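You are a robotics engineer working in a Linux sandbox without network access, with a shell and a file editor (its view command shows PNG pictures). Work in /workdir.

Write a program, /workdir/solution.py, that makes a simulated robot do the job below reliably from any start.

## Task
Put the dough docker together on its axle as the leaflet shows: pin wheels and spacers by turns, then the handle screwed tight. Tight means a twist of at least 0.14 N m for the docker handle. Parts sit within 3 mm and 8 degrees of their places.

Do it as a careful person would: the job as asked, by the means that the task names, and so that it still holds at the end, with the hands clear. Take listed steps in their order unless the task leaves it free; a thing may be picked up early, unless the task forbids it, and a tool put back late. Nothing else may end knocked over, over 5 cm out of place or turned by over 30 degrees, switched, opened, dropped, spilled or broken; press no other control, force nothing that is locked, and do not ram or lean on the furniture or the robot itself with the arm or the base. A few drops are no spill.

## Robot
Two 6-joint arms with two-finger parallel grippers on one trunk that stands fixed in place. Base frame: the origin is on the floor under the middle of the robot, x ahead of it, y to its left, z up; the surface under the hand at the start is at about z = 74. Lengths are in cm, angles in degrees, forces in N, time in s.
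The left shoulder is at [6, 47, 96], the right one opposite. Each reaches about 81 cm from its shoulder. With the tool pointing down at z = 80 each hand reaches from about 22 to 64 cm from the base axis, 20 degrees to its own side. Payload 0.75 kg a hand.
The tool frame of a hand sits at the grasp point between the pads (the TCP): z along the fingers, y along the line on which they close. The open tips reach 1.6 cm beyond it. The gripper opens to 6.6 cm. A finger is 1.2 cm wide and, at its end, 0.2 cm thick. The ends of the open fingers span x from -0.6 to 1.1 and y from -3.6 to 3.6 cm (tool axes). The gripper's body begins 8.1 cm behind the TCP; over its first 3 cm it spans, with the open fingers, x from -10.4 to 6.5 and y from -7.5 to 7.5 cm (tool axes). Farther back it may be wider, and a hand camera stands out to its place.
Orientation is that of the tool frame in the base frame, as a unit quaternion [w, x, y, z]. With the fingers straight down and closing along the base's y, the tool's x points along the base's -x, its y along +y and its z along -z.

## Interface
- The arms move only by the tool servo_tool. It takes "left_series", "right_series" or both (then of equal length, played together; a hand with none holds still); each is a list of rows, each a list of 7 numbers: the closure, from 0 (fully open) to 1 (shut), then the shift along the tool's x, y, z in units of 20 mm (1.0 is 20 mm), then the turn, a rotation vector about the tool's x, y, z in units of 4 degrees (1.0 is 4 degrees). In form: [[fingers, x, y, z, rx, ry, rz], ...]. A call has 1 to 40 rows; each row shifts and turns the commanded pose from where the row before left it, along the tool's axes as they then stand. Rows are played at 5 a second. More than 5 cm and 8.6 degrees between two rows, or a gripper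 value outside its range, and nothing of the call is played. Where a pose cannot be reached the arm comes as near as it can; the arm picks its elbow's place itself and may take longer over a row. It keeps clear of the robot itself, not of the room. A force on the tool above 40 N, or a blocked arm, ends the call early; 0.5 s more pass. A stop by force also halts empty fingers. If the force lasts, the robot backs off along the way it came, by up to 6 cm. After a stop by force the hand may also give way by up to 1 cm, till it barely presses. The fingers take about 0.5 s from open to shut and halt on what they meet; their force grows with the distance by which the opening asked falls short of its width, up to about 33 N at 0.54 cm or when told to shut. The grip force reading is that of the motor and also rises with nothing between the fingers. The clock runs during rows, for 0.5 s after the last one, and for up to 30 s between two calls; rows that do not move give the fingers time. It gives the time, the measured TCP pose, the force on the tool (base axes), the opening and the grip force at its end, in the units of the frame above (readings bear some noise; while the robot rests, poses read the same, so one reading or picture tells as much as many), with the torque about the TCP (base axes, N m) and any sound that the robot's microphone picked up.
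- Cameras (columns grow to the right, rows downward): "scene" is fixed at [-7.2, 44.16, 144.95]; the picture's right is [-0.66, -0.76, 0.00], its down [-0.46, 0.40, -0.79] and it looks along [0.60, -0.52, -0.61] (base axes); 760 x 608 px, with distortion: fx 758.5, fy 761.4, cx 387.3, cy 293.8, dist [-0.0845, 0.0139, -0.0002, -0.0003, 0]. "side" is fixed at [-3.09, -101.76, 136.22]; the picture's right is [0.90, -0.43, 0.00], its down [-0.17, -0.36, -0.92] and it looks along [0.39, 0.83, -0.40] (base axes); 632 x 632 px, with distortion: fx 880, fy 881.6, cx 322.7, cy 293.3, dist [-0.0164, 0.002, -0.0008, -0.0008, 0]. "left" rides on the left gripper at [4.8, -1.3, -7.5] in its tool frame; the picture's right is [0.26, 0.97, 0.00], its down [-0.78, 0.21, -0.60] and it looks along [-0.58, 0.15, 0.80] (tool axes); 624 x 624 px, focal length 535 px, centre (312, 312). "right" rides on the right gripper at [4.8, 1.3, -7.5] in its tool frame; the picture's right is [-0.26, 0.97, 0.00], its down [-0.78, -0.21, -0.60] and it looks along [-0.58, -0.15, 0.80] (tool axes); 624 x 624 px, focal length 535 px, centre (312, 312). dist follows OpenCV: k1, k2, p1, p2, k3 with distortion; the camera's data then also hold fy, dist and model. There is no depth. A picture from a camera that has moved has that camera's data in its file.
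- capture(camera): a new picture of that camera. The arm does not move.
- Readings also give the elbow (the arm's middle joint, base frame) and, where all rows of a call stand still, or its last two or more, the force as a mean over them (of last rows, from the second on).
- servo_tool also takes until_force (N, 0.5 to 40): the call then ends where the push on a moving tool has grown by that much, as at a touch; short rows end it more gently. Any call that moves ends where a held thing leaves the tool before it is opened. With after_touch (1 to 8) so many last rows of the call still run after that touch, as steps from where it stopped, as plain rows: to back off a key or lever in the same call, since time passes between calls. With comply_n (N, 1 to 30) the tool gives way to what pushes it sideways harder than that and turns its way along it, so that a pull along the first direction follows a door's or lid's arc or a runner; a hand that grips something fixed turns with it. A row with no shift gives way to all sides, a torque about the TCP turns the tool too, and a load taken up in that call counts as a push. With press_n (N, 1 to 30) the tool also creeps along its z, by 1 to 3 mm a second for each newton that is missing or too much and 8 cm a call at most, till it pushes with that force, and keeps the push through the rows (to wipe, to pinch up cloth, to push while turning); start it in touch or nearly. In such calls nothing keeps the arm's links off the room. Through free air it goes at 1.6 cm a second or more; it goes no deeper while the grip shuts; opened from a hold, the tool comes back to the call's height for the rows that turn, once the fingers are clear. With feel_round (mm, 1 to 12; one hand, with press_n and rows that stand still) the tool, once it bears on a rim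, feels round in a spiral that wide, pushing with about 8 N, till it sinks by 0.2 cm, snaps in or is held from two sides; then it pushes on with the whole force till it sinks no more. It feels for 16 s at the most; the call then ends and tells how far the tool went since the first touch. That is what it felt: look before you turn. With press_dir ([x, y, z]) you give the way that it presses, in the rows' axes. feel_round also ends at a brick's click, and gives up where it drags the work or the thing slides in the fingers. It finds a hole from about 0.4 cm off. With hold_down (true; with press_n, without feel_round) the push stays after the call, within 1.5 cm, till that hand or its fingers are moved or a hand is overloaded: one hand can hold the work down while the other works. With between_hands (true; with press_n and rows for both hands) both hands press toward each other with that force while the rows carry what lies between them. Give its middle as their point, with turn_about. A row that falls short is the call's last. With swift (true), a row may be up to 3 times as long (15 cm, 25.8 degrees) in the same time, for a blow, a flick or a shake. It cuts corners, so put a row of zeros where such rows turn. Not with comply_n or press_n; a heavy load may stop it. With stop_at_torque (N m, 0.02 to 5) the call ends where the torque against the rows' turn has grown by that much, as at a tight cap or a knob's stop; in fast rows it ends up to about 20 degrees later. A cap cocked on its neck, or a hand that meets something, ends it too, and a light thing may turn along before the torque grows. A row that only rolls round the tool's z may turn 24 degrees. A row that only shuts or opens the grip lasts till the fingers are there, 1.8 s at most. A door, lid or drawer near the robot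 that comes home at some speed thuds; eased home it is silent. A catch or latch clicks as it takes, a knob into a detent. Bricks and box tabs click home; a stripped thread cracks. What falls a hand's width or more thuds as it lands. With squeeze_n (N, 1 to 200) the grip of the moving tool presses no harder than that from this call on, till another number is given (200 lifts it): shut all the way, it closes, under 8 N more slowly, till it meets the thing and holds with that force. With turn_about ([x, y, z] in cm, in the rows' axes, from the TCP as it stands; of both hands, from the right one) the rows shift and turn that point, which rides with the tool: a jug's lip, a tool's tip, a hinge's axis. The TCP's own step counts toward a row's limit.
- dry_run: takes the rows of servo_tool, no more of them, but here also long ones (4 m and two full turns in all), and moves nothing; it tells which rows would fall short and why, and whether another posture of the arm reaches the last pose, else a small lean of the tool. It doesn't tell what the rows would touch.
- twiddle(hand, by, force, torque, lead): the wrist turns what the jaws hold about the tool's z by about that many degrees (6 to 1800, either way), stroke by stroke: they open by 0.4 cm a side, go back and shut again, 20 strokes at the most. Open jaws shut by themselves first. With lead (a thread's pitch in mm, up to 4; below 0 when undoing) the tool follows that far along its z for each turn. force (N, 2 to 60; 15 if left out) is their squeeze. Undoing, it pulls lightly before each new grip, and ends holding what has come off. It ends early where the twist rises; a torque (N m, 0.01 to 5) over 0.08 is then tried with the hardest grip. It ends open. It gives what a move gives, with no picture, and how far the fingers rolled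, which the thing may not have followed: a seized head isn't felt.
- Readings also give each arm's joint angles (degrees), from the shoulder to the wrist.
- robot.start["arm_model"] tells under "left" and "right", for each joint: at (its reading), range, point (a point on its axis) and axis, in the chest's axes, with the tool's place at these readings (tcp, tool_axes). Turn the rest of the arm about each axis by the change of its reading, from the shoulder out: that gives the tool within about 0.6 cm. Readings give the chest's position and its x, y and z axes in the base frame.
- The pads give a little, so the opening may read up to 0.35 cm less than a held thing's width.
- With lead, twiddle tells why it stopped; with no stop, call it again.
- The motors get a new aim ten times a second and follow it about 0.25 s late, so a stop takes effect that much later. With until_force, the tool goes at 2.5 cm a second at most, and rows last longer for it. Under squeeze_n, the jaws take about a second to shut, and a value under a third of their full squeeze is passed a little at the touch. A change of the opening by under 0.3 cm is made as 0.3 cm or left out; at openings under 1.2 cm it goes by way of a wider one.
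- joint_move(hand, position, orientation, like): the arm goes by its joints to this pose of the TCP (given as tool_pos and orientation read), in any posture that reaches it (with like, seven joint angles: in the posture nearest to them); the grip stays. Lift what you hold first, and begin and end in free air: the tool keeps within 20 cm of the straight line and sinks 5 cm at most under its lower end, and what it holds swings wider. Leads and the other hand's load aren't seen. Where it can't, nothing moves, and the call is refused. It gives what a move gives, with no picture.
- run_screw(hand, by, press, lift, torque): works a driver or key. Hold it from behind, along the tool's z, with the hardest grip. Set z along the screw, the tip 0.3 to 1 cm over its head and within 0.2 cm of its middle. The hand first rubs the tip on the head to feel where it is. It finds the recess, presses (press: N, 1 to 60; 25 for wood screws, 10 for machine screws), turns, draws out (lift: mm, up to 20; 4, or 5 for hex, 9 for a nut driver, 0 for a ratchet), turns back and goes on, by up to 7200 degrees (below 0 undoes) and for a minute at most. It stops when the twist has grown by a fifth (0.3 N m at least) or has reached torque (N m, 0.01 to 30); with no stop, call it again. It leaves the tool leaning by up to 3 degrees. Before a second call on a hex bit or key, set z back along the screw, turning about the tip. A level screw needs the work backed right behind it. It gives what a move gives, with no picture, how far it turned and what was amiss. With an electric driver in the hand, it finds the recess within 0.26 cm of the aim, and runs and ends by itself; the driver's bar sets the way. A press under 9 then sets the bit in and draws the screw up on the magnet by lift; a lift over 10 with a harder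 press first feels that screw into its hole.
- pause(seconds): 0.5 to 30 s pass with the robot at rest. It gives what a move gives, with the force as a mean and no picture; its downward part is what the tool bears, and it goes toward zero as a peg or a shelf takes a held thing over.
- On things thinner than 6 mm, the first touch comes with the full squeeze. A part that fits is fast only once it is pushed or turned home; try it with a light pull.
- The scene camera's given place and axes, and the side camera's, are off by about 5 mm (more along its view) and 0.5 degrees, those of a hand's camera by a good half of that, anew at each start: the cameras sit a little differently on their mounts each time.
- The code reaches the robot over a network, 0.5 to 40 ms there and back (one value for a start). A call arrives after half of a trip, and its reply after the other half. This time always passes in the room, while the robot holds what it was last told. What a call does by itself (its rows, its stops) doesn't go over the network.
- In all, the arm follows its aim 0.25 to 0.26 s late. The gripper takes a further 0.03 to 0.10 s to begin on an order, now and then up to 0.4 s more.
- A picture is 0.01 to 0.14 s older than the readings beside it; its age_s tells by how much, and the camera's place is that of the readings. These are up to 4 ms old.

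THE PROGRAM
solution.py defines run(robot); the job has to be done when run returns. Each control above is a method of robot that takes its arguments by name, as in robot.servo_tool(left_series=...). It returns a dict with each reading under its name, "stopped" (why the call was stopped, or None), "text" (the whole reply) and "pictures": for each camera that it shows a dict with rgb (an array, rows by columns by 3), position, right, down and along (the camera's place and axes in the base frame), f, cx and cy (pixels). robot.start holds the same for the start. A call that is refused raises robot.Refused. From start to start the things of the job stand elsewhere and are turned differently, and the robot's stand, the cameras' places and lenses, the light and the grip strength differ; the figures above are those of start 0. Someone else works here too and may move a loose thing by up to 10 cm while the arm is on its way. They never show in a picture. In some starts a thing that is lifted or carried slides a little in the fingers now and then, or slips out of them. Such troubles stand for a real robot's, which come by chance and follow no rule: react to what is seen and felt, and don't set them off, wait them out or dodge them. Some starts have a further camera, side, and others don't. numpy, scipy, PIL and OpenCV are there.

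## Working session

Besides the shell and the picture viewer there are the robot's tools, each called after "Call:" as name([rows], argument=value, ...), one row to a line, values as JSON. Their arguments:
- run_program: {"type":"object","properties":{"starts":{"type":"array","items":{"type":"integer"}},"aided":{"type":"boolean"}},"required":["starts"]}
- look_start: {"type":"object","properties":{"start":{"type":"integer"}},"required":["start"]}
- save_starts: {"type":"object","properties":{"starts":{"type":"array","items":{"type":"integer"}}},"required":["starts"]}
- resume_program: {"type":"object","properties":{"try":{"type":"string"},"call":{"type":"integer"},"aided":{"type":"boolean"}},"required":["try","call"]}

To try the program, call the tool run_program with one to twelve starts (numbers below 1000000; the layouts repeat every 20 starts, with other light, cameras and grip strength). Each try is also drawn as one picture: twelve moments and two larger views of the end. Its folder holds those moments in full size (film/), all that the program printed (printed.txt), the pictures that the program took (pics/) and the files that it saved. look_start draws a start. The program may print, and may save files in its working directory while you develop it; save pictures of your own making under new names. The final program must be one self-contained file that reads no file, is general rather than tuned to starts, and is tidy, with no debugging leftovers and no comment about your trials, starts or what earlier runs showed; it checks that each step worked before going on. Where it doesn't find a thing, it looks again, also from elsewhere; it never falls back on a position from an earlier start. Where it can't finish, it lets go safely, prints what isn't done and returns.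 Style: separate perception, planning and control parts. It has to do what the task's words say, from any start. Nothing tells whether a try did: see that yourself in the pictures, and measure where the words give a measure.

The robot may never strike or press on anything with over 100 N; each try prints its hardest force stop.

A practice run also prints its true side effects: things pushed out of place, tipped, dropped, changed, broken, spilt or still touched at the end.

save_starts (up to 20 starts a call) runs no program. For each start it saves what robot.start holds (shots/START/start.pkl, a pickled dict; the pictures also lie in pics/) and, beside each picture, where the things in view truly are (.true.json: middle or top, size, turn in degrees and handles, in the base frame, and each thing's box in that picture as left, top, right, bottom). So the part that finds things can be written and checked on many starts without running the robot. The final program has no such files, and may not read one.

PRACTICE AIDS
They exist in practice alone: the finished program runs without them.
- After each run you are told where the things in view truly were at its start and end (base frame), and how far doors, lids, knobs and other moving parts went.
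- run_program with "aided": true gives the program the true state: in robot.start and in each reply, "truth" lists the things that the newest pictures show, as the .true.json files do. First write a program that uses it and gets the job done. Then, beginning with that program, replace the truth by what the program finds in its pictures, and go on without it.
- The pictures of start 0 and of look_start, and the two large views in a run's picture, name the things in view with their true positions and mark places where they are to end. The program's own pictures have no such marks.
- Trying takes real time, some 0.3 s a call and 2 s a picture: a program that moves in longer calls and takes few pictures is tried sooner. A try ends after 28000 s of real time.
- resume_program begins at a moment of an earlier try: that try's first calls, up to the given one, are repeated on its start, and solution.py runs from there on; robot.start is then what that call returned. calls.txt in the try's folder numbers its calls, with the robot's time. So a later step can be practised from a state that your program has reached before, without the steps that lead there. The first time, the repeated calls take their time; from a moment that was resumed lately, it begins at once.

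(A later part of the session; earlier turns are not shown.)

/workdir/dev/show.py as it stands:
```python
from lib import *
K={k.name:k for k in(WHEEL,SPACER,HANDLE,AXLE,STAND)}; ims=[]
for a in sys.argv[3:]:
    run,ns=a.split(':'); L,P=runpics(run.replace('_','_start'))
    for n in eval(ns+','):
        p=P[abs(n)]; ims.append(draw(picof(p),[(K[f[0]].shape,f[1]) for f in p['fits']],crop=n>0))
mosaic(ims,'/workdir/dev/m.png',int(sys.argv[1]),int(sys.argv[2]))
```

Call:
run_program(starts=[160,161,163,164,165,166,169,172,175,176,177,178], aided=true)

```text
start 160: the program ran to its end; ended at 944 s after 520 calls; force stops 0; side effects: none; picture: runs/018_start160/film.png
truly, at the start (base frame, cm): pin wheel middle [38.5, 14.0, 76.7], turned -96.0 degrees; spacer middle [48.1, -23.4, 76.5], turned -10.0 degrees; pin wheel middle [47.3, 13.2, 76.7], turned -85.0 degrees; spacer middle [46.6, -31.3, 76.5], turned -10.0 degrees; pin wheel middle [56.1, 12.3, 76.7], turned -74.0 degrees; spacer middle [55.4, -24.8, 76.5], turned -10.0 degrees; pin wheel middle [43.8, 22.8, 76.7], turned -63.0 degrees; spacer middle [54.0, -32.6, 76.5], turned -10.0 degrees; pin wheel middle [52.6, 21.9, 76.7], turned -52.0 degrees; docker handle middle [63.1, -30.2, 79.8], turned -100.0 degrees; docker axle middle [50.5, -5.5, 84.9], turned -90.0 degrees; peg board middle [47.8, 17.8, 75.4], turned -96.0 degrees; peg board middle [55.2, -28.8, 75.4], turned -100.0 degrees
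truly, at the end (base frame, cm): pin wheel middle [50.5, -5.5, 83.1], turned -119.0 degrees; spacer middle [50.4, -5.5, 91.4], turned -31.0 degrees; pin wheel middle [50.4, -5.4, 87.8], turned 179.0 degrees; spacer middle [50.4, -5.4, 89.0], turned -42.0 degrees; pin wheel middle [50.4, -5.4, 85.5], turned -135.0 degrees; spacer middle [50.5, -5.4, 84.3], turned 2.0 degrees; pin wheel middle [50.4, -5.4, 92.6], turned 180.0 degrees; spacer middle [50.4, -5.4, 86.7], turned 5.0 degrees; pin wheel middle [50.4, -5.5, 90.2], turned 15.0 degrees; docker handle middle [50.4, -5.5, 97.9], turned 135.0 degrees; peg board middle [55.2, -28.8, 75.4], turned -100.0 degrees; peg board middle [47.5, 18.1, 75.4], turned -95.0 degrees
0 no side
0 no hints
209 DROP spacer [ 51.92 -13.42  90.13]
209 Trying again, as the part is not between the fingers.
265 DROP pin wheel [51.46  2.9  96.71]
265 Trying again, as the part is not between the fingers.
321 Trying again, as the spacer is no longer where it was.
348 DROP spacer [ 51.92 -10.34  98.12]
348 Trying again, as the part is not between the fingers.
438 DROP handle [ 59.85 -28.42  95.53]
438 Trying again, as the part is not between the fingers.
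475 Trying again, as the axle cannot be made out.
520 The dough docker is put together and its handle is tight.

start 161: the program ran to its end; ended at 778 s after 444 calls; force stops 0; side effects: none; picture: runs/018_start161/film.png
truly, at the start (base frame, cm): pin wheel middle [30.8, 4.9, 76.7], turned -87.0 degrees; spacer middle [32.5, -27.3, 76.5], turned -12.0 degrees; pin wheel middle [39.6, 5.4, 76.7], turned -76.0 degrees; spacer middle [30.9, -35.1, 76.5], turned -12.0 degrees; pin wheel middle [48.4, 5.9, 76.7], turned -65.0 degrees; spacer middle [39.9, -28.8, 76.5], turned -12.0 degrees; pin wheel middle [34.7, 14.4, 76.7], turned -54.0 degrees; spacer middle [38.3, -36.6, 76.5], turned -12.0 degrees; pin wheel middle [43.5, 14.8, 76.7], turned -43.0 degrees; docker handle middle [47.4, -34.4, 79.8], turned -102.0 degrees; docker axle middle [45.5, -15.5, 84.9], turned -90.0 degrees; peg board middle [39.3, 10.0, 75.4], turned -87.0 degrees; peg board middle [39.6, -32.8, 75.4], turned -102.0 degrees
truly, at the end (base frame, cm): pin wheel middle [45.4, -15.5, 85.5], turned -135.0 degrees; spacer middle [45.4, -15.5, 86.7], turned 64.0 degrees; pin wheel middle [45.4, -15.5, 90.2], turned -105.0 degrees; spacer middle [45.4, -15.5, 89.0], turned 93.0 degrees; pin wheel middle [45.4, -15.6, 83.1], turned -90.0 degrees; spacer middle [45.4, -15.6, 91.4], turned 86.0 degrees; pin wheel middle [45.4, -15.5, 87.8], turned -60.0 degrees; spacer middle [45.4, -15.5, 84.3], turned 106.0 degrees; pin wheel middle [45.4, -15.6, 92.6], turned -60.0 degrees; docker handle middle [45.4, -15.5, 97.9], turned 45.0 degrees; peg board middle [39.3, -33.0, 75.4], turned -102.0 degrees; docker axle middle [45.4, -15.5, 84.9], turned -90.0 degrees
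0 no side
76 DROP spacer [ 39.18 -16.57  99.54]
76 Trying again, as the part is not between the fingers.
249 Trying again, as the part is not between the fingers.
294 DROP spacer [ 37.23 -19.22  96.95]
294 Trying again, as the part is not between the fingers.
347 DROP pin wheel [45.83 -3.57 95.38]
347 Trying again, as the part is not between the fingers.
389 DROP handle [ 42.15 -14.11 103.43]
389 Trying again, as the part is not between the fingers.
405 Trying again, as the handle cannot be made out in the fingers.
444 The dough docker is put together and its handle is tight.

start 163: the program ran to its end; ended at 613 s after 360 calls; force stops 0; side effects: none; picture: runs/018_start163/film.png
truly, at the start (base frame, cm): pin wheel middle [28.7, 16.7, 76.7], turned -111.0 degrees; spacer middle [33.5, -21.0, 76.5], turned -12.0 degrees; pin wheel middle [36.9, 13.5, 76.7], turned -100.0 degrees; spacer middle [31.9, -28.9, 76.5], turned -12.0 degrees; pin wheel middle [45.1, 10.3, 76.7], turned -89.0 degrees; spacer middle [40.9, -22.5, 76.5], turned -12.0 degrees; pin wheel middle [36.2, 23.7, 76.7], turned -78.0 degrees; spacer middle [39.2, -30.4, 76.5], turned -12.0 degrees; pin wheel middle [44.4, 20.5, 76.7], turned -67.0 degrees; docker handle middle [48.4, -28.2, 79.8], turned -102.0 degrees; docker axle middle [40.5, -5.5, 84.9], turned -90.0 degrees; peg board middle [38.6, 17.8, 75.4], turned -111.0 degrees; peg board middle [40.5, -26.6, 75.4], turned -102.0 degrees; docker leaflet middle [71.5, -1.4, 87.3], turned -75.0 degrees
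truly, at the end (base frame, cm): pin wheel middle [35.8, 1.6, 74.7], turned -129.0 degrees; spacer middle [40.5, -5.5, 84.3], turned -13.0 degrees; pin wheel middle [40.5, -5.5, 83.1], turned -120.0 degrees; spacer middle [40.5, -5.5, 89.1], turned 48.0 degrees; pin wheel middle [40.5, -5.5, 85.5], turned -104.0 degrees; spacer middle [47.5, -25.8, 76.3], turned 130.0 degrees; pin wheel middle [40.5, -5.5, 90.3], turned 13.0 degrees; spacer middle [40.5, -5.5, 86.7], turned 65.0 degrees; pin wheel middle [40.5, -5.5, 87.9], turned -120.0 degrees; docker handle middle [48.3, -28.3, 79.8], turned -102.0 degrees; peg board middle [40.5, -26.6, 75.4], turned -102.0 degrees; peg board middle [38.3, 17.8, 75.4], turned -111.0 degrees
68 DROP spacer [ 42.17 -21.64  85.16]
68 Trying again, as the part is not between the fingers.
141 DROP pin wheel [37.16 -3.   97.89]
141 Trying again, as the part is not between the fingers.
271 DROP spacer [ 38.42 -21.25  85.08]
271 Trying again, as the part is not between the fingers.
359 Trying again, as no hand can get at the next spacer.
359 Trying again, as no hand can get at the next spacer.
359 Trying again, as no hand can get at the next spacer.
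359 Trying again, as no hand can get at the next spacer.
359 Trying again, as no hand can get at the next spacer.
359 Trying again, as no hand can get at the next spacer.
359 Giving up, as no hand can get at the next spacer.
360 Not done: putting on a spacer, putting on a pin wheel, putting on a handle, screwing the handle tight.

start 164: the program ran to its end; ended at 748 s after 445 calls; force stops 0; side effects: none; picture: runs/018_start164/film.png
truly, at the start (base frame, cm): pin wheel middle [29.2, 12.1, 76.7], turned -83.0 degrees; spacer middle [36.7, -15.2, 76.5], turned -4.0 degrees; pin wheel middle [37.9, 13.2, 76.7], turned -72.0 degrees; spacer middle [36.2, -23.2, 76.5], turned -4.0 degrees; pin wheel middle [46.6, 14.2, 76.7], turned -61.0 degrees; spacer middle [44.2, -15.7, 76.5], turned -4.0 degrees; pin wheel middle [32.4, 21.8, 76.7], turned -50.0 degrees; spacer middle [43.7, -23.7, 76.5], turned -4.0 degrees; pin wheel middle [41.2, 22.8, 76.7], turned -39.0 degrees; docker handle middle [52.5, -20.2, 79.8], turned -94.0 degrees; docker axle middle [40.5, -0.5, 84.9], turned -90.0 degrees; peg board middle [44.5, -19.7, 75.4], turned -94.0 degrees; peg board middle [37.4, 17.7, 75.4], turned -83.0 degrees; docker leaflet middle [72.4, -6.5, 87.3], turned -87.0 degrees
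truly, at the end (base frame, cm): pin wheel middle [40.5, -0.5, 83.1], turned -90.0 degrees; spacer middle [40.5, -0.5, 84.3], turned -7.0 degrees; pin wheel middle [40.5, -0.5, 85.5], turned -74.0 degrees; spacer middle [40.5, -0.5, 89.0], turned 68.0 degrees; pin wheel middle [40.5, -0.5, 92.6], turned 0.0 degrees; spacer middle [40.5, -0.5, 91.4], turned -38.0 degrees; pin wheel middle [40.5, -0.5, 90.2], turned -14.0 degrees; spacer middle [40.5, -0.5, 86.7], turned 23.0 degrees; pin wheel middle [40.5, -0.5, 87.8], turned -59.0 degrees; docker handle middle [26.8, 5.2, 75.3], turned -93.0 degrees; peg board middle [37.2, 17.8, 75.4], turned -83.0 degrees; peg board middle [44.4, -19.7, 75.4], turned -94.0 degrees
0 no side
0 no hints
88 DROP spacer [36.25 -7.08 96.64]
88 Trying again, as the part is not between the fingers.
148 DROP pin wheel [44.18  1.01 97.92]
148 Trying again, as the part is not between the fingers.
274 DROP spacer [43.5  -9.7  89.66]
274 Trying again, as the part is not between the fingers.
431 DROP handle [ 37.18  -0.02 106.54]
431 Trying again, as the part is not between the fingers.
444 Trying again, as no hand can get at the next handle.
444 Trying again, as no hand can get at the next handle.
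444 Trying again, as no hand can get at the next handle.
444 Trying again, as no hand can get at the next handle.
444 Trying again, as no hand can get at the next handle.
444 Giving up, as no hand can get at the next handle.
445 Not done: putting on a handle, screwing the handle tight.

start 165: the program ran to its end; ended at 754 s after 432 calls; force stops 0; side effects: none; picture: runs/018_start165/film.png
truly, at the start (base frame, cm): pin wheel middle [31.8, -4.5, 76.7], turned -105.0 degrees; spacer middle [28.0, -36.8, 76.5], turned -10.0 degrees; pin wheel middle [40.3, -6.7, 76.7], turned -94.0 degrees; spacer middle [26.6, -44.6, 76.5], turned -10.0 degrees; pin wheel middle [48.8, -9.0, 76.7], turned -83.0 degrees; spacer middle [35.3, -38.1, 76.5], turned -10.0 degrees; pin wheel middle [38.4, 3.3, 76.7], turned -72.0 degrees; spacer middle [34.0, -45.9, 76.5], turned -10.0 degrees; pin wheel middle [46.9, 1.1, 76.7], turned -61.0 degrees; docker handle middle [43.0, -43.5, 79.8], turned -100.0 degrees; peg board middle [41.5, -2.3, 75.4], turned -105.0 degrees; docker axle middle [40.5, -20.5, 84.9], turned -90.0 degrees; peg board middle [35.1, -42.1, 75.4], turned -100.0 degrees
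truly, at the end (base frame, cm): pin wheel middle [40.5, -20.5, 87.8], turned -91.0 degrees; spacer middle [40.6, -20.5, 86.7], turned 80.0 degrees; pin wheel middle [40.6, -20.4, 90.2], turned -15.0 degrees; spacer middle [40.6, -20.5, 91.4], turned 143.0 degrees; pin wheel middle [40.6, -20.5, 85.5], turned -76.0 degrees; spacer middle [40.6, -20.5, 84.3], turned 80.0 degrees; pin wheel middle [40.6, -20.5, 92.6], turned 0.0 degrees; spacer middle [40.6, -20.5, 89.0], turned 61.0 degrees; pin wheel middle [40.5, -20.5, 83.1], turned -90.0 degrees; docker handle middle [40.5, -20.5, 97.9], turned -60.0 degrees; peg board middle [34.8, -42.2, 75.4], turned -100.0 degrees; docker axle middle [40.5, -20.5, 84.9], turned -90.0 degrees
36 DROP pin wheel [ 40.68 -11.68  95.04]
36 Trying again, as the part is not between the fingers.
157 DROP spacer [ 34.63 -28.73  95.27]
157 Trying again, as the part is not between the fingers.
240 DROP spacer [ 33.12 -30.75  92.6 ]
240 Trying again, as the part is not between the fingers.
251 Trying again, as the spacer is no longer where it was.
389 DROP handle [ 41.91 -43.8   91.91]
389 Trying again, as the part is not between the fingers.
432 The dough docker is put together and its handle is tight.

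start 166: the program ran to its end; ended at 733 s after 442 calls; force stops 0; side effects: none; picture: runs/018_start166/film.png
truly, at the start (base frame, cm): pin wheel middle [34.2, 6.4, 76.7], turned -77.0 degrees; spacer middle [34.1, -24.4, 76.5], turned -1.0 degrees; pin wheel middle [42.7, 8.4, 76.7], turned -66.0 degrees; spacer middle [33.9, -32.4, 76.5], turned -1.0 degrees; pin wheel middle [51.3, 10.3, 76.7], turned -55.0 degrees; spacer middle [41.6, -24.6, 76.5], turned -1.0 degrees; pin wheel middle [36.4, 16.3, 76.7], turned -44.0 degrees; spacer middle [41.4, -32.6, 76.5], turned -1.0 degrees; pin wheel middle [44.9, 18.3, 76.7], turned -33.0 degrees; docker handle middle [50.0, -28.8, 79.8], turned -91.0 degrees; docker axle middle [45.5, -5.5, 84.9], turned -90.0 degrees; peg board middle [41.7, 12.8, 75.4], turned -77.0 degrees; peg board middle [42.0, -28.6, 75.4], turned -91.0 degrees; docker leaflet middle [71.8, -10.8, 87.3], turned -88.0 degrees
truly, at the end (base frame, cm): pin wheel middle [45.5, -5.5, 83.1], turned -90.0 degrees; spacer middle [45.4, -5.5, 86.7], turned -48.0 degrees; pin wheel middle [45.4, -5.5, 92.6], turned -120.0 degrees; spacer middle [45.4, -5.5, 89.0], turned -47.0 degrees; pin wheel middle [45.5, -5.5, 85.5], turned -48.0 degrees; spacer middle [45.5, -5.5, 84.3], turned -25.0 degrees; pin wheel middle [45.4, -5.5, 87.8], turned -60.0 degrees; spacer middle [45.4, -5.5, 91.4], turned 22.0 degrees; pin wheel middle [45.4, -5.5, 90.2], turned 15.0 degrees; docker handle middle [45.4, -5.5, 97.9], turned -45.0 degrees; peg board middle [42.0, -28.6, 75.4], turned -92.0 degrees
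0 no side
0 no hints
42 DROP pin wheel [ 45.85  -6.46 101.8 ]
42 Trying again, as the part is not between the fingers.
176 DROP spacer [ 41.86 -13.42 100.47]
176 Trying again, as the part is not between the fingers.
264 DROP spacer [ 42.87 -12.58 101.13]
264 Trying again, as the part is not between the fingers.
404 DROP handle [ 49.6  -26.44  95.52]
404 Trying again, as the part is not between the fingers.
442 The dough docker is put together and its handle is tight.

start 169: the program ran to its end; ended at 849 s after 435 calls; force stops 0; side effects: none; picture: runs/018_start169/film.png
truly, at the start (base frame, cm): pin wheel middle [32.0, -3.7, 76.7], turned -81.0 degrees; spacer middle [42.5, -28.4, 76.5], turned -33.0 degrees; pin wheel middle [40.7, -2.4, 76.7], turned -70.0 degrees; spacer middle [38.1, -35.1, 76.5], turned -33.0 degrees; pin wheel middle [49.4, -1.0, 76.7], turned -59.0 degrees; spacer middle [48.8, -32.5, 76.5], turned -33.0 degrees; pin wheel middle [35.0, 6.1, 76.7], turned -48.0 degrees; spacer middle [44.4, -39.2, 76.5], turned -33.0 degrees; pin wheel middle [43.7, 7.4, 76.7], turned -37.0 degrees; docker handle middle [53.7, -40.5, 79.8], turned -123.0 degrees; docker axle middle [45.5, -15.5, 84.9], turned -90.0 degrees; peg board middle [40.0, 2.2, 75.4], turned -81.0 degrees
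truly, at the end (base frame, cm): pin wheel middle [45.5, -15.5, 90.2], turned -135.0 degrees; spacer middle [45.5, -15.6, 84.3], turned -49.0 degrees; pin wheel middle [45.5, -15.5, 92.6], turned 151.0 degrees; spacer middle [45.5, -15.5, 91.4], turned 100.0 degrees; pin wheel middle [45.5, -15.5, 85.5], turned -74.0 degrees; spacer middle [45.5, -15.5, 89.0], turned -22.0 degrees; pin wheel middle [45.4, -15.5, 87.8], turned -60.0 degrees; spacer middle [45.5, -15.5, 86.7], turned 43.0 degrees; pin wheel middle [45.5, -15.5, 83.1], turned -30.0 degrees; peg board middle [47.0, -36.1, 75.4], turned -123.0 degrees; docker axle middle [45.5, -15.5, 84.9], turned -90.0 degrees
68 DROP spacer [ 48.32 -20.04  95.67]
68 Trying again, as the part is not between the fingers.
223 DROP spacer [ 38.61 -22.04  96.15]
223 Trying again, as the part is not between the fingers.
276 DROP pin wheel [38.17 -9.41 99.72]
276 Trying again, as the part is not between the fingers.
388 DROP handle [ 42.98 -12.8  106.55]
388 Trying again, as the part is not between the fingers.
434 Trying again, as the arm was held up on its way.
434 Trying again, as no hand can get at the next handle.
434 Trying again, as no hand can get at the next handle.
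434 Trying again, as no hand can get at the next handle.
434 Trying again, as no hand can get at the next handle.
434 Giving up, as no hand can get at the next handle.
435 Not done: putting on a handle, screwing the handle tight.

start 172: the program ran to its end; ended at 521 s after 281 calls; force stops 0; side effects: none; picture: runs/018_start172/film.png
truly, at the start (base frame, cm): pin wheel middle [30.7, -1.7, 76.7], turned -108.0 degrees; spacer middle [31.4, -41.6, 76.5], turned 14.0 degrees; pin wheel middle [39.1, -4.4, 76.7], turned -97.0 degrees; spacer middle [33.2, -49.4, 76.5], turned 14.0 degrees; pin wheel middle [47.4, -7.0, 76.7], turned -86.0 degrees; spacer middle [38.6, -39.8, 76.5], turned 14.0 degrees; pin wheel middle [37.7, 5.7, 76.7], turned -75.0 degrees; spacer middle [40.5, -47.6, 76.5], turned 14.0 degrees; pin wheel middle [46.0, 3.1, 76.7], turned -64.0 degrees; docker handle middle [47.8, -41.7, 79.8], turned -76.0 degrees; peg board middle [40.5, 0.0, 75.4], turned -108.0 degrees; docker axle middle [45.5, -25.5, 84.9], turned -90.0 degrees
truly, at the end (base frame, cm): pin wheel middle [45.5, -25.5, 90.3], turned -105.0 degrees; spacer middle [45.5, -25.6, 89.1], turned 120.0 degrees; pin wheel middle [45.5, -25.6, 87.9], turned -120.0 degrees; spacer middle [45.5, -25.5, 86.7], turned 118.0 degrees; pin wheel middle [45.5, -25.5, 85.5], turned -76.0 degrees; spacer middle [45.5, -25.5, 84.3], turned 91.0 degrees; pin wheel middle [47.1, -15.2, 74.7], turned -102.0 degrees; spacer middle [40.0, -24.9, 74.5], turned 100.0 degrees; pin wheel middle [45.5, -25.5, 83.1], turned -59.0 degrees; docker handle middle [47.6, -41.8, 79.8], turned -77.0 degrees; peg board middle [39.8, -43.7, 75.4], turned -77.0 degrees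; docker axle middle [45.5, -25.5, 84.9], turned -90.0 degrees
0 no side
35 DROP pin wheel [ 44.24 -20.04  97.11]
35 Trying again, as the part is not between the fingers.
88 DROP spacer [ 43.54 -22.62  97.53]
88 Trying again, as the part is not between the fingers.
280 Trying again, as no hand can get at the next spacer.
280 Trying again, as no hand can get at the next spacer.
280 Trying again, as no hand can get at the next spacer.
280 Trying again, as no hand can get at the next spacer.
280 Trying again, as no hand can get at the next spacer.
280 Trying again, as no hand can get at the next spacer.
280 Giving up, as no hand can get at the next spacer.
281 Not done: putting on a spacer, putting on a pin wheel, putting on a handle, screwing the handle tight.

start 175: the program ran to its end; ended at 779 s after 437 calls; force stops 0; side effects: none; picture: runs/018_start175/film.png
truly, at the start (base frame, cm): pin wheel middle [31.2, 3.5, 76.7], turned -82.0 degrees; spacer middle [38.3, -27.4, 76.5], turned -10.0 degrees; pin wheel middle [39.9, 4.8, 76.7], turned -71.0 degrees; spacer middle [36.9, -35.3, 76.5], turned -10.0 degrees; pin wheel middle [48.6, 6.1, 76.7], turned -60.0 degrees; spacer middle [45.7, -28.8, 76.5], turned -10.0 degrees; pin wheel middle [34.2, 13.3, 76.7], turned -49.0 degrees; spacer middle [44.3, -36.6, 76.5], turned -10.0 degrees; pin wheel middle [42.9, 14.6, 76.7], turned -38.0 degrees; docker handle middle [53.4, -34.2, 79.8], turned -100.0 degrees; docker axle middle [45.5, -15.5, 84.9], turned -90.0 degrees; peg board middle [45.5, -32.8, 75.4], turned -100.0 degrees; peg board middle [39.2, 9.4, 75.4], turned -82.0 degrees
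truly, at the end (base frame, cm): pin wheel middle [45.5, -15.5, 85.5], turned -104.0 degrees; pin wheel middle [45.5, -15.5, 87.8], turned -120.0 degrees; spacer middle [45.5, -15.6, 89.0], turned -57.0 degrees; pin wheel middle [45.6, -15.5, 83.1], turned -61.0 degrees; spacer middle [45.5, -15.5, 91.4], turned -66.0 degrees; pin wheel middle [45.6, -15.6, 90.2], turned -104.0 degrees; pin wheel middle [45.5, -15.5, 92.6], turned -59.0 degrees; docker handle middle [45.5, -15.6, 97.9], turned 46.0 degrees; peg board middle [45.2, -32.8, 75.4], turned -100.0 degrees; docker axle middle [45.5, -15.6, 84.9], turned -90.0 degrees
41 DROP pin wheel [39.93  6.34 86.71]
41 Trying again, as the part is not between the fingers.
117 DROP spacer [ 40.67 -15.71  99.57]
117 Trying again, as the part is not between the fingers.
319 DROP spacer [ 36.98 -18.14  95.78]
319 Trying again, as the part is not between the fingers.
397 DROP handle [ 42.38 -14.26 106.76]
397 Trying again, as the part is not between the fingers.
437 The dough docker is put together and its handle is tight.

start 176: the program ran to its end; ended at 761 s after 406 calls; force stops 0; side effects: none; picture: runs/018_start176/film.png
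truly, at the start (base frame, cm): pin wheel middle [29.1, 16.1, 76.7], turned -112.0 degrees; spacer middle [30.3, -17.2, 76.5], turned 16.0 degrees; pin wheel middle [37.2, 12.8, 76.7], turned -101.0 degrees; spacer middle [32.6, -24.9, 76.5], turned 16.0 degrees; pin wheel middle [45.4, 9.6, 76.7], turned -90.0 degrees; spacer middle [37.5, -15.1, 76.5], turned 16.0 degrees; pin wheel middle [36.6, 23.0, 76.7], turned -79.0 degrees; spacer middle [39.8, -22.8, 76.5], turned 16.0 degrees; pin wheel middle [44.7, 19.7, 76.7], turned -68.0 degrees; docker handle middle [46.8, -16.5, 79.8], turned -74.0 degrees; docker axle middle [35.5, -0.5, 84.9], turned -90.0 degrees; peg board middle [38.9, 17.1, 75.4], turned -112.0 degrees; peg board middle [39.2, -18.8, 75.4], turned -74.0 degrees
truly, at the end (base frame, cm): pin wheel middle [35.5, -0.5, 83.1], turned -120.0 degrees; spacer middle [35.4, -0.5, 86.7], turned 9.0 degrees; pin wheel middle [35.4, -0.5, 92.6], turned -60.0 degrees; spacer middle [35.5, -0.5, 91.4], turned -58.0 degrees; pin wheel middle [35.5, -0.5, 85.5], turned -133.0 degrees; spacer middle [35.5, -0.5, 84.3], turned 2.0 degrees; pin wheel middle [35.5, -0.5, 90.2], turned -165.0 degrees; spacer middle [35.5, -0.5, 89.0], turned 1.0 degrees; pin wheel middle [35.5, -0.5, 87.8], turned -89.0 degrees; docker handle middle [27.5, -3.0, 75.3], turned -5.0 degrees; peg board middle [39.1, -18.9, 75.4], turned -74.0 degrees; peg board middle [38.8, 17.1, 75.4], turned -111.0 degrees
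0 no side
0 no hints
77 DROP spacer [31.46 -7.39 94.86]
77 Trying again, as the part is not between the fingers.
260 DROP pin wheel [35.81  9.76 92.89]
260 Trying again, as the part is not between the fingers.
320 DROP spacer [30.36 -2.4  99.49]
320 Trying again, as the part is not between the fingers.
399 DROP handle [ 32.27   1.16 103.13]
399 Trying again, as the part is not between the fingers.
405 Trying again, as no hand can get at the next handle.
405 Trying again, as no hand can get at the next handle.
405 Trying again, as no hand can get at the next handle.
405 Trying again, as no hand can get at the next handle.
405 Trying again, as no hand can get at the next handle.
405 Giving up, as no hand can get at the next handle.
406 Not done: putting on a handle, screwing the handle tight.

start 177: the program ran to its end; ended at 848 s after 457 calls; force stops 0; side effects: none; picture: runs/018_start177/film.png
truly, at the start (base frame, cm): pin wheel middle [40.9, 4.0, 76.7], turned -75.0 degrees; spacer middle [35.0, -28.3, 76.5], turned 23.0 degrees; pin wheel middle [49.4, 6.3, 76.7], turned -64.0 degrees; spacer middle [38.1, -35.7, 76.5], turned 23.0 degrees; pin wheel middle [57.9, 8.6, 76.7], turned -53.0 degrees; spacer middle [41.9, -25.5, 76.5], turned 23.0 degrees; pin wheel middle [42.8, 14.0, 76.7], turned -42.0 degrees; spacer middle [45.0, -32.9, 76.5], turned 23.0 degrees; pin wheel middle [51.3, 16.3, 76.7], turned -31.0 degrees; docker handle middle [51.3, -25.9, 79.8], turned -67.0 degrees; docker axle middle [45.5, -10.5, 84.9], turned -90.0 degrees; peg board middle [48.2, 10.7, 75.4], turned -75.0 degrees; peg board middle [43.9, -29.0, 75.4], turned -67.0 degrees
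truly, at the end (base frame, cm): pin wheel middle [45.5, -10.5, 83.1], turned -30.0 degrees; spacer middle [45.5, -10.5, 91.4], turned -87.0 degrees; pin wheel middle [45.5, -10.5, 85.5], turned -75.0 degrees; spacer middle [45.5, -10.4, 89.0], turned -23.0 degrees; pin wheel middle [45.5, -10.5, 92.6], turned -91.0 degrees; spacer middle [45.5, -10.5, 84.3], turned -7.0 degrees; pin wheel middle [45.5, -10.4, 87.8], turned -91.0 degrees; spacer middle [45.5, -10.5, 86.7], turned 7.0 degrees; pin wheel middle [45.5, -10.4, 90.2], turned -135.0 degrees; docker handle middle [47.3, -21.7, 76.5], turned -4.0 degrees; peg board middle [44.0, -29.0, 75.4], turned -67.0 degrees
0 no side
0 no hints
47 DROP pin wheel [45.72 -3.57 96.77]
47 Trying again, as the part is not between the fingers.
122 Trying again, as the pin wheel is no longer where it was.
263 DROP spacer [ 44.15 -16.82  99.97]
263 Trying again, as the part is not between the fingers.
355 DROP spacer [ 43.45 -10.36 100.92]
355 Trying again, as the part is not between the fingers.
450 DROP handle [ 48.57 -25.63 100.76]
450 Trying again, as the part is not between the fingers.
456 Trying again, as no hand can get at the next handle.
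456 Trying again, as no hand can get at the next handle.
456 Trying again, as no hand can get at the next handle.
456 Trying again, as no hand can get at the next handle.
456 Trying again, as no hand can get at the next handle.
456 Giving up, as no hand can get at the next handle.
457 Not done: putting on a handle, screwing the handle tight.

start 178: the program ran to its end; ended at 836 s after 469 calls; force stops 0; side effects: none; picture: runs/018_start178/film.png
truly, at the start (base frame, cm): pin wheel middle [38.7, 12.5, 76.7], turned -103.0 degrees; spacer middle [32.3, -23.9, 76.5], turned 20.0 degrees; pin wheel middle [47.2, 10.6, 76.7], turned -92.0 degrees; spacer middle [35.0, -31.4, 76.5], turned 20.0 degrees; pin wheel middle [55.8, 8.7, 76.7], turned -81.0 degrees; spacer middle [39.3, -21.4, 76.5], turned 20.0 degrees; pin wheel middle [44.9, 20.5, 76.7], turned -70.0 degrees; spacer middle [42.0, -28.9, 76.5], turned 20.0 degrees; pin wheel middle [53.5, 18.6, 76.7], turned -59.0 degrees; docker handle middle [48.7, -22.2, 79.8], turned -70.0 degrees; docker axle middle [45.5, -5.5, 84.9], turned -90.0 degrees; peg board middle [48.2, 15.1, 75.4], turned -103.0 degrees; peg board middle [41.2, -25.0, 75.4], turned -70.0 degrees
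truly, at the end (base frame, cm): pin wheel middle [45.5, -5.6, 83.1], turned -120.0 degrees; spacer middle [45.5, -5.5, 89.0], turned -44.0 degrees; pin wheel middle [45.5, -5.6, 87.8], turned -59.0 degrees; spacer middle [45.5, -5.6, 91.4], turned 11.0 degrees; pin wheel middle [45.5, -5.6, 85.5], turned -106.0 degrees; spacer middle [45.5, -5.6, 86.7], turned -11.0 degrees; pin wheel middle [45.5, -5.6, 90.2], turned -165.0 degrees; spacer middle [45.5, -5.6, 84.3], turned -10.0 degrees; pin wheel middle [45.5, -5.5, 92.6], turned -180.0 degrees; docker handle middle [45.5, -5.5, 97.9], turned -45.0 degrees; peg board middle [41.2, -24.9, 75.4], turned -70.0 degrees
149 DROP spacer [ 39.53 -15.5   95.64]
149 Trying again, as the part is not between the fingers.
235 DROP spacer [ 40.09 -20.55  90.69]
235 Trying again, as the part is not between the fingers.
290 DROP pin wheel [42.18 -6.67 97.96]
290 Trying again, as the part is not between the fingers.
414 DROP handle [ 46.13 -15.57 101.91]
414 Trying again, as the part is not between the fingers.
469 The dough docker is put together and its handle is tight.
```

```bash
cd /workdir; for r in runs/018*; do echo "== $r"; awk '/DROP handle/{f=1} f' $r/log.txt | grep -E "PICK|PUTDOWN|add handle|NOT (left|right) handle (held|loose)|shut|THREAD|!!|PRINT" | grep -v -e thud -e "no hand" -e "not between" -e together| cut -c1-150; done
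```

```text
== runs/018_start160
438 PRINT DROP handle [ 59.85 -28.42  95.53]
460    add handle  [ 55.8  -33.82  77.14] lean 88.8 yaw 125.7 TRUE [56.4, -33.7, 76.9] -57.0 90
462 PICK right handle [ 55.86 -33.91  77.07] lean 89.6 yaw 123.6 pitch 45 turn -162 tool 48 tcp [-0.53  0.    2.89] real 1957
469    shut 2.52
475 PRINT Trying again, as the axle cannot be made out.
483 PUTDOWN [ 55.29 -16.8   83.33] tool 43
487    add handle  [ 55.08 -13.23  77.78] lean 0.7 yaw 10.1 TRUE [55.5, -13.1, 77.8] -169.0 0
489 PICK right handle [ 55.06 -13.26  77.84] lean 0.5 yaw 10.5 pitch 30 turn 66 tool 30 tcp [-0.   -0.03  2.56] real 2046
495    shut 2.52
515 THREAD handle True [0. 0. 0.] [-0.14 -0.08 -0.86]
== runs/018_start161
389 PRINT DROP handle [ 42.15 -14.11 103.43]
395    add handle  [ 37.56 -17.72  78.07] lean 0.7 yaw 46.8 TRUE [37.5, -17.3, 77.8] -43.0 0
397 PICK right handle [ 37.58 -17.58  77.86] lean 0.4 yaw 46.6 pitch 22 turn -86 tool 22 tcp [-0.   -0.05  2.56] real 1865
403    shut 2.52
405    NOT right handle held 0.33 sh 0.90 ev 0.48 [ 37.57 -17.67  80.29] lean 0.4 yaw 46.6 TRUE [37.7, -17.6, 78.1] -42.0 18
405    NOT right handle held 0.47 sh 0.99 ev 0.62 [ 37.57 -17.67  80.29] lean 0.4 yaw 46.6 TRUE [37.7, -17.6, 78.1] -42.0 18
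405 PRINT Trying again, as the handle cannot be made out in the fingers.
408   !! ["stopped in row 5 (right hand): the force on the tool changed by as much as was asked; the commanded pose now lies on the row's line, as far
413 PUTDOWN [31.47 -7.34 86.57] tool 24
417    add handle  [33.56 -6.12 77.9 ] lean 0.1 yaw 30.5 TRUE [33.3, -5.8, 77.8] 31.0 0
419 PICK right handle [33.59 -6.07 77.76] lean 0.3 yaw 30.3 pitch 15 turn -26 tool 15 tcp [0.12 0.   2.55] real 1941
425    shut 2.52
439 THREAD handle True [0. 0. 0.] [-0.02 -0.09 -0.85]
== runs/018_start163
== runs/018_start164
431 PRINT DROP handle [ 37.18  -0.02 106.54]
444    add handle  [27.3   5.49 75.14] lean 89.3 yaw -129.4 TRUE [26.8, 5.2, 75.3] -93.0 90
445 PRINT Not done: putting on a handle, screwing the handle tight.
== runs/018_start165
389 PRINT DROP handle [ 41.91 -43.8   91.91]
403    add handle  [ 43.04 -43.39  79.85] lean 0.4 yaw 77.5 TRUE [42.7, -43.5, 79.8] -102.0 0
405 PICK right handle [ 43.05 -43.34  79.77] lean 0.4 yaw 77.7 pitch 15 turn -18 tool 15 tcp [-0.   -0.12  2.55] real 1862
412    shut 2.52
427 THREAD handle True [0. 0. 0.] [ 0.09  0.09 -0.86]
== runs/018_start166
404 PRINT DROP handle [ 49.6  -26.44  95.52]
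413    add handle  [ 49.36 -30.43  79.04] lean 0.3 yaw -4.8 TRUE [48.8, -31.0, 79.0] -95.0 0
415 PICK right handle [ 49.4  -30.46  79.02] lean 0.2 yaw -4.6 pitch 15 turn -26 tool 15 tcp [0.12 0.   2.55] real 1768
422    shut 2.52
437 THREAD handle True [0. 0. 0.] [-0.02 -0.07 -0.88]
== runs/018_start169
388 PRINT DROP handle [ 42.98 -12.8  106.55]
433    add handle ? [ 20.62 -42.97  76.9 ] lean 90.7 yaw 4.0 
434   !! ["right hand out of reach, approached as far as the arm can: row 2 (row 2: the arm would meet the robot's body; short by 0.3 cm and 0.0 degre
434 PRINT Trying again, as the arm was held up on its way.
435 PRINT Not done: putting on a handle, screwing the handle tight.
== runs/018_start172
== runs/018_start175
397 PRINT DROP handle [ 42.38 -14.26 106.76]
403    add handle  [ 40.32 -15.02  77.92] lean 0.5 yaw 47.6 TRUE [39.8, -14.8, 77.8] -42.0 0
405 PICK right handle [ 40.37 -14.91  77.75] lean 0.1 yaw 47.3 pitch 35 turn -86 tool 35 tcp [0.   0.36 2.97] real 1871
411    shut 2.53
432 THREAD handle True [0. 0. 0.] [ 0.11 -0.03 -0.89]
== runs/018_start176
399 PRINT DROP handle [ 32.27   1.16 103.13]
405    add handle  [27.53 -2.7  75.04] lean 88.1 yaw -120.4 TRUE [27.5, -3.0, 75.3] -5.0 90
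406 PRINT Not done: putting on a handle, screwing the handle tight.
== runs/018_start177
450 PRINT DROP handle [ 48.57 -25.63 100.76]
456    add handle  [ 47.85 -22.24  76.58] lean 89.4 yaw 63.8 TRUE [47.3, -21.7, 76.5] -4.0 90
457 PRINT Not done: putting on a handle, screwing the handle tight.
== runs/018_start178
414 PRINT DROP handle [ 46.13 -15.57 101.91]
425    add handle ? [37.94  9.1  74.27] lean 92.8 yaw 167.1 TRUE [45.8, -22.8, 79.0] -68.0 0
427    NOT left handle loose 0.45 sh 1.00 ev 0.60 [37.94  9.1  74.27] lean 92.8 yaw 167.1 TRUE [45.8, -22.8, 79.0] -68.0 0
434    add handle ? [ 45.94 -22.31  78.63] lean 1.1 yaw 24.0 TRUE [45.8, -22.8, 79.0] -68.0 0
438 PICK right handle [ 45.86 -22.41  78.85] lean 0.6 yaw 22.7 pitch 15 turn -9 tool 14 tcp [0.12 0.   2.55] real 1939
445    shut 2.53
464 THREAD handle True [0. 0. 0.] [-0.11  0.   -0.74]
```

```bash
cd /workdir/dev && export OMP_NUM_THREADS=1 OPENBLAS_NUM_THREADS=1; awk '$1>=388' ../runs/018_start169/log.txt | grep -v "stand fixed"| cut -c1-130 | head -24; python3 show.py 4 380 018_161:-399,-405 018_169:-392,-394,-433 018_178:-425 018_160:-473,-475
```

```text
388   !! ['heard: thud, thud']
388 PRINT DROP handle [ 42.98 -12.8  106.55]
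388 PRINT Trying again, as the part is not between the fingers.
391    glide True [-0.02 -0.01  0.14 -0.1   0.12  0.  ] F [-0.8 -0.3 -2.1] w 6.6
391    path right [[42, -23, 106]] [ 26.   3.  89.  18.  72. -42.]
393    NOT right handle fixed 0.17 sh 0.97 ev 0.17 [ 45.84 -15.71  97.86] lean 0.0 yaw -0.2 TRUE [10.3, -15.1, 5.9] 154.0 90
393    path right [[37, -30, 97]] [ 29.   2. 105.   1.  74. -32.]
395    path right [[34, -47, 104]] [  0. -28. 123.   0.  65.   0.]
398    cand side handle True [0.56, 0.53, 0.52, 0.51, 0.5, 0.49, 0.47, 0.47, 0.44]
398    path right [[21, -4, 97]] [ 71.  21.  79.   1.  82. -31.]
400    path right [[11, -50, 97]] [-30. -61. 149.   1.  94. -51.]
402    path right [[22, 8, 95]] [ 71.  41.  50.   9.  81. -36.]
405    path right [[34, -47, 104]] [  0. -28. 123.   0.  65.   0.]
406    path left [[13, 40, 97]] [ 50. -52. 146.  -5.  86.  72.]
408    path left [[21, 8, 97]] [71. 12. 91. -5. 76. 40.]
410    path left [[34, 46, 104]] [  0. -28. 123.   0.  65.   0.]
411    path right [[26, -43, 97]] [ 10. -28. 134.   1.  75. -35.]
413    path right [[50, -40, 97]] [  9.  19.  82.   1.  81. -31.]
415    cand right handle True [0.5, 0.48, 0.48, 0.47, 0.44, 0.44, 0.43]
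415    path right [[34, -47, 104]] [  0. -28. 123.   0.  65.   0.]
416    path left [[46, 30, 97]] [25. 15. 87. -5. 78. 39.]
418    path left [[31, 7, 97]] [60. 23. 75. -5. 82. 39.]
420    path left [[52, 41, 97]] [10. 22. 78. -5. 81. 39.]
422    path left [[31, -1, 95]] [ 67.  33.  65. -13.  74.  45.]Traceback (most recent call last):
  File "/workdir/dev/show.py", line 6, in <module>
    p=P[abs(n)]; ims.append(draw(picof(p),[(K[f[0]].shape,f[1]) for f in p['fits']],crop=n>0))
      ~^^^^^^^^
KeyError: 392
```

View /workdir/dev/m.png

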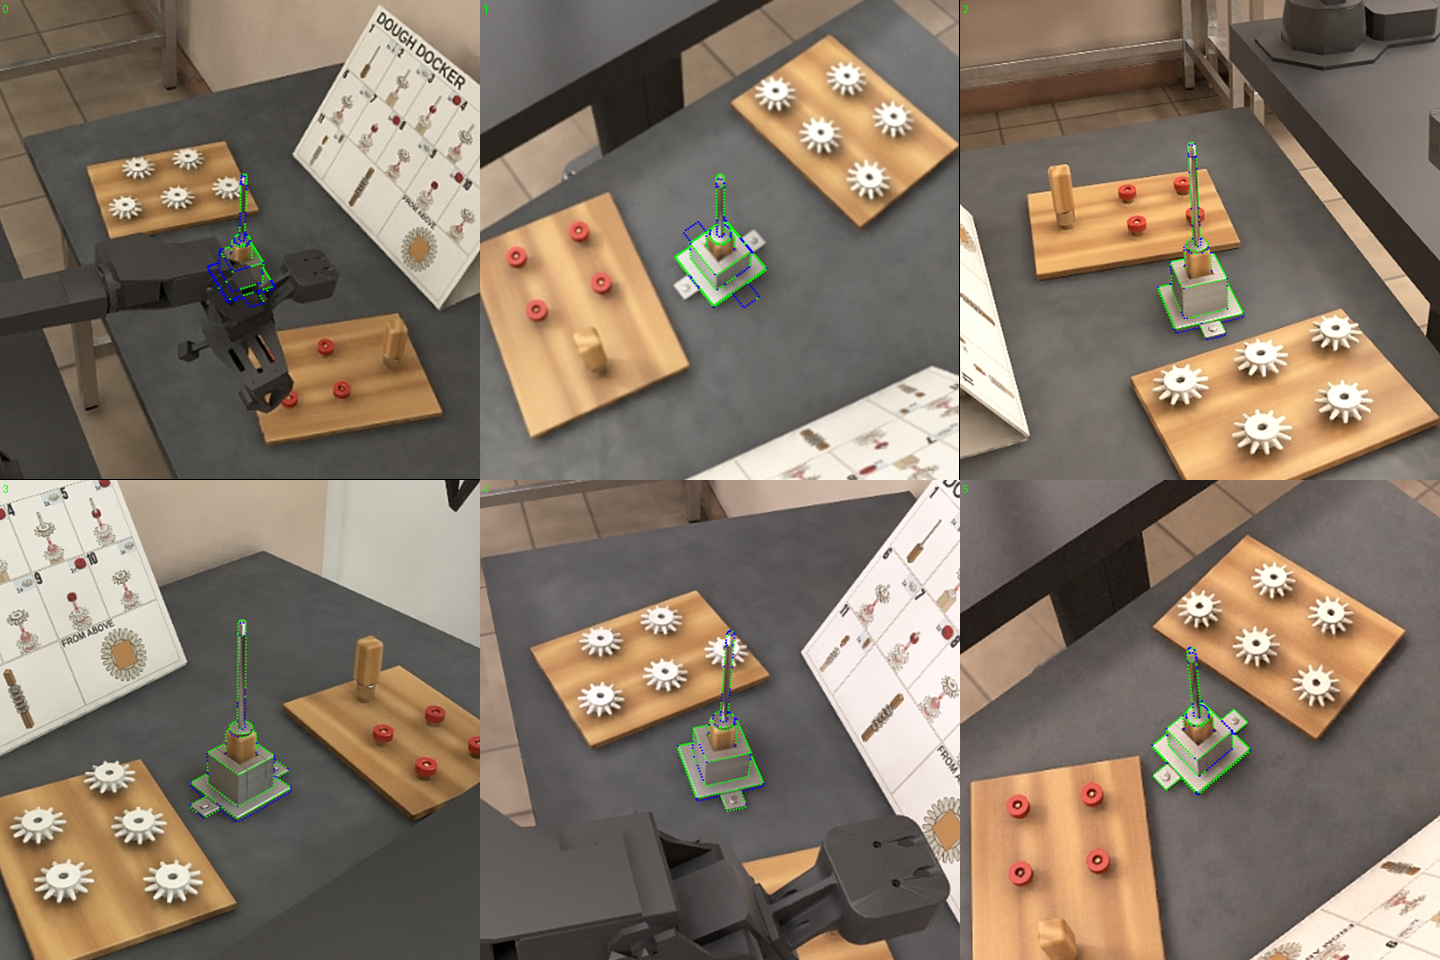

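```bash
cd /workdir/dev && export OMP_NUM_THREADS=1 OPENBLAS_NUM_THREADS=1; awk '$1>=469 && $1<=476' ../runs/018_start160/log.txt | cut -c1-150; python3 show.py 4 340 018_161:-399,-405 018_169:-415,-433 018_178:-425 018_160:-473,-475 018_177:-456
```

```text
469    shut 2.52
470    glide True [ 0.02  0.02 -0.03 -0.08  0.26 -0.02] F [ 2.   0.3 -2.3] w 2.52
471    see right handle held 0.71 sh 0.72 ev 0.86 [ 55.93 -34.01  79.44] lean 89.0 yaw 124.9 TRUE [56.5, -33.7, 79.3] -57.0 90
471    path right [[39, -12, 106], [45, -5, 103]] [49. 16. 85. -6. 31.  9.]
473    see right handle held 0.91 sh 0.73 ev 1.06 [ 45.8   -5.51 100.13] lean 1.3 yaw 44.9 TRUE [46.3, -5.5, 100.1] 135.0 1
473    NOT right axle fixed 0.00 sh 0.00 ev 0.12 [50.   -5.55 94.98] lean 0.2 yaw -0.5 TRUE [50.5, -5.5, 84.9] -90.0 0
473    path right [[46, -6, 107], [50, -6, 104]] [44. 20. 78. -1. 34.  2.]
475    see right handle held 1.04 sh 0.73 ev 1.19 [ 49.82  -4.93 101.15] lean 0.4 yaw 44.4 TRUE [50.4, -4.9, 101.1] 135.0 1
475 PRINT Trying again, as the axle cannot be made out.
475    path right [[49, -5, 108], [48, -17, 107], [55, -14, 85]] [ 22.  51.  61.  47.  63. -95.]
```

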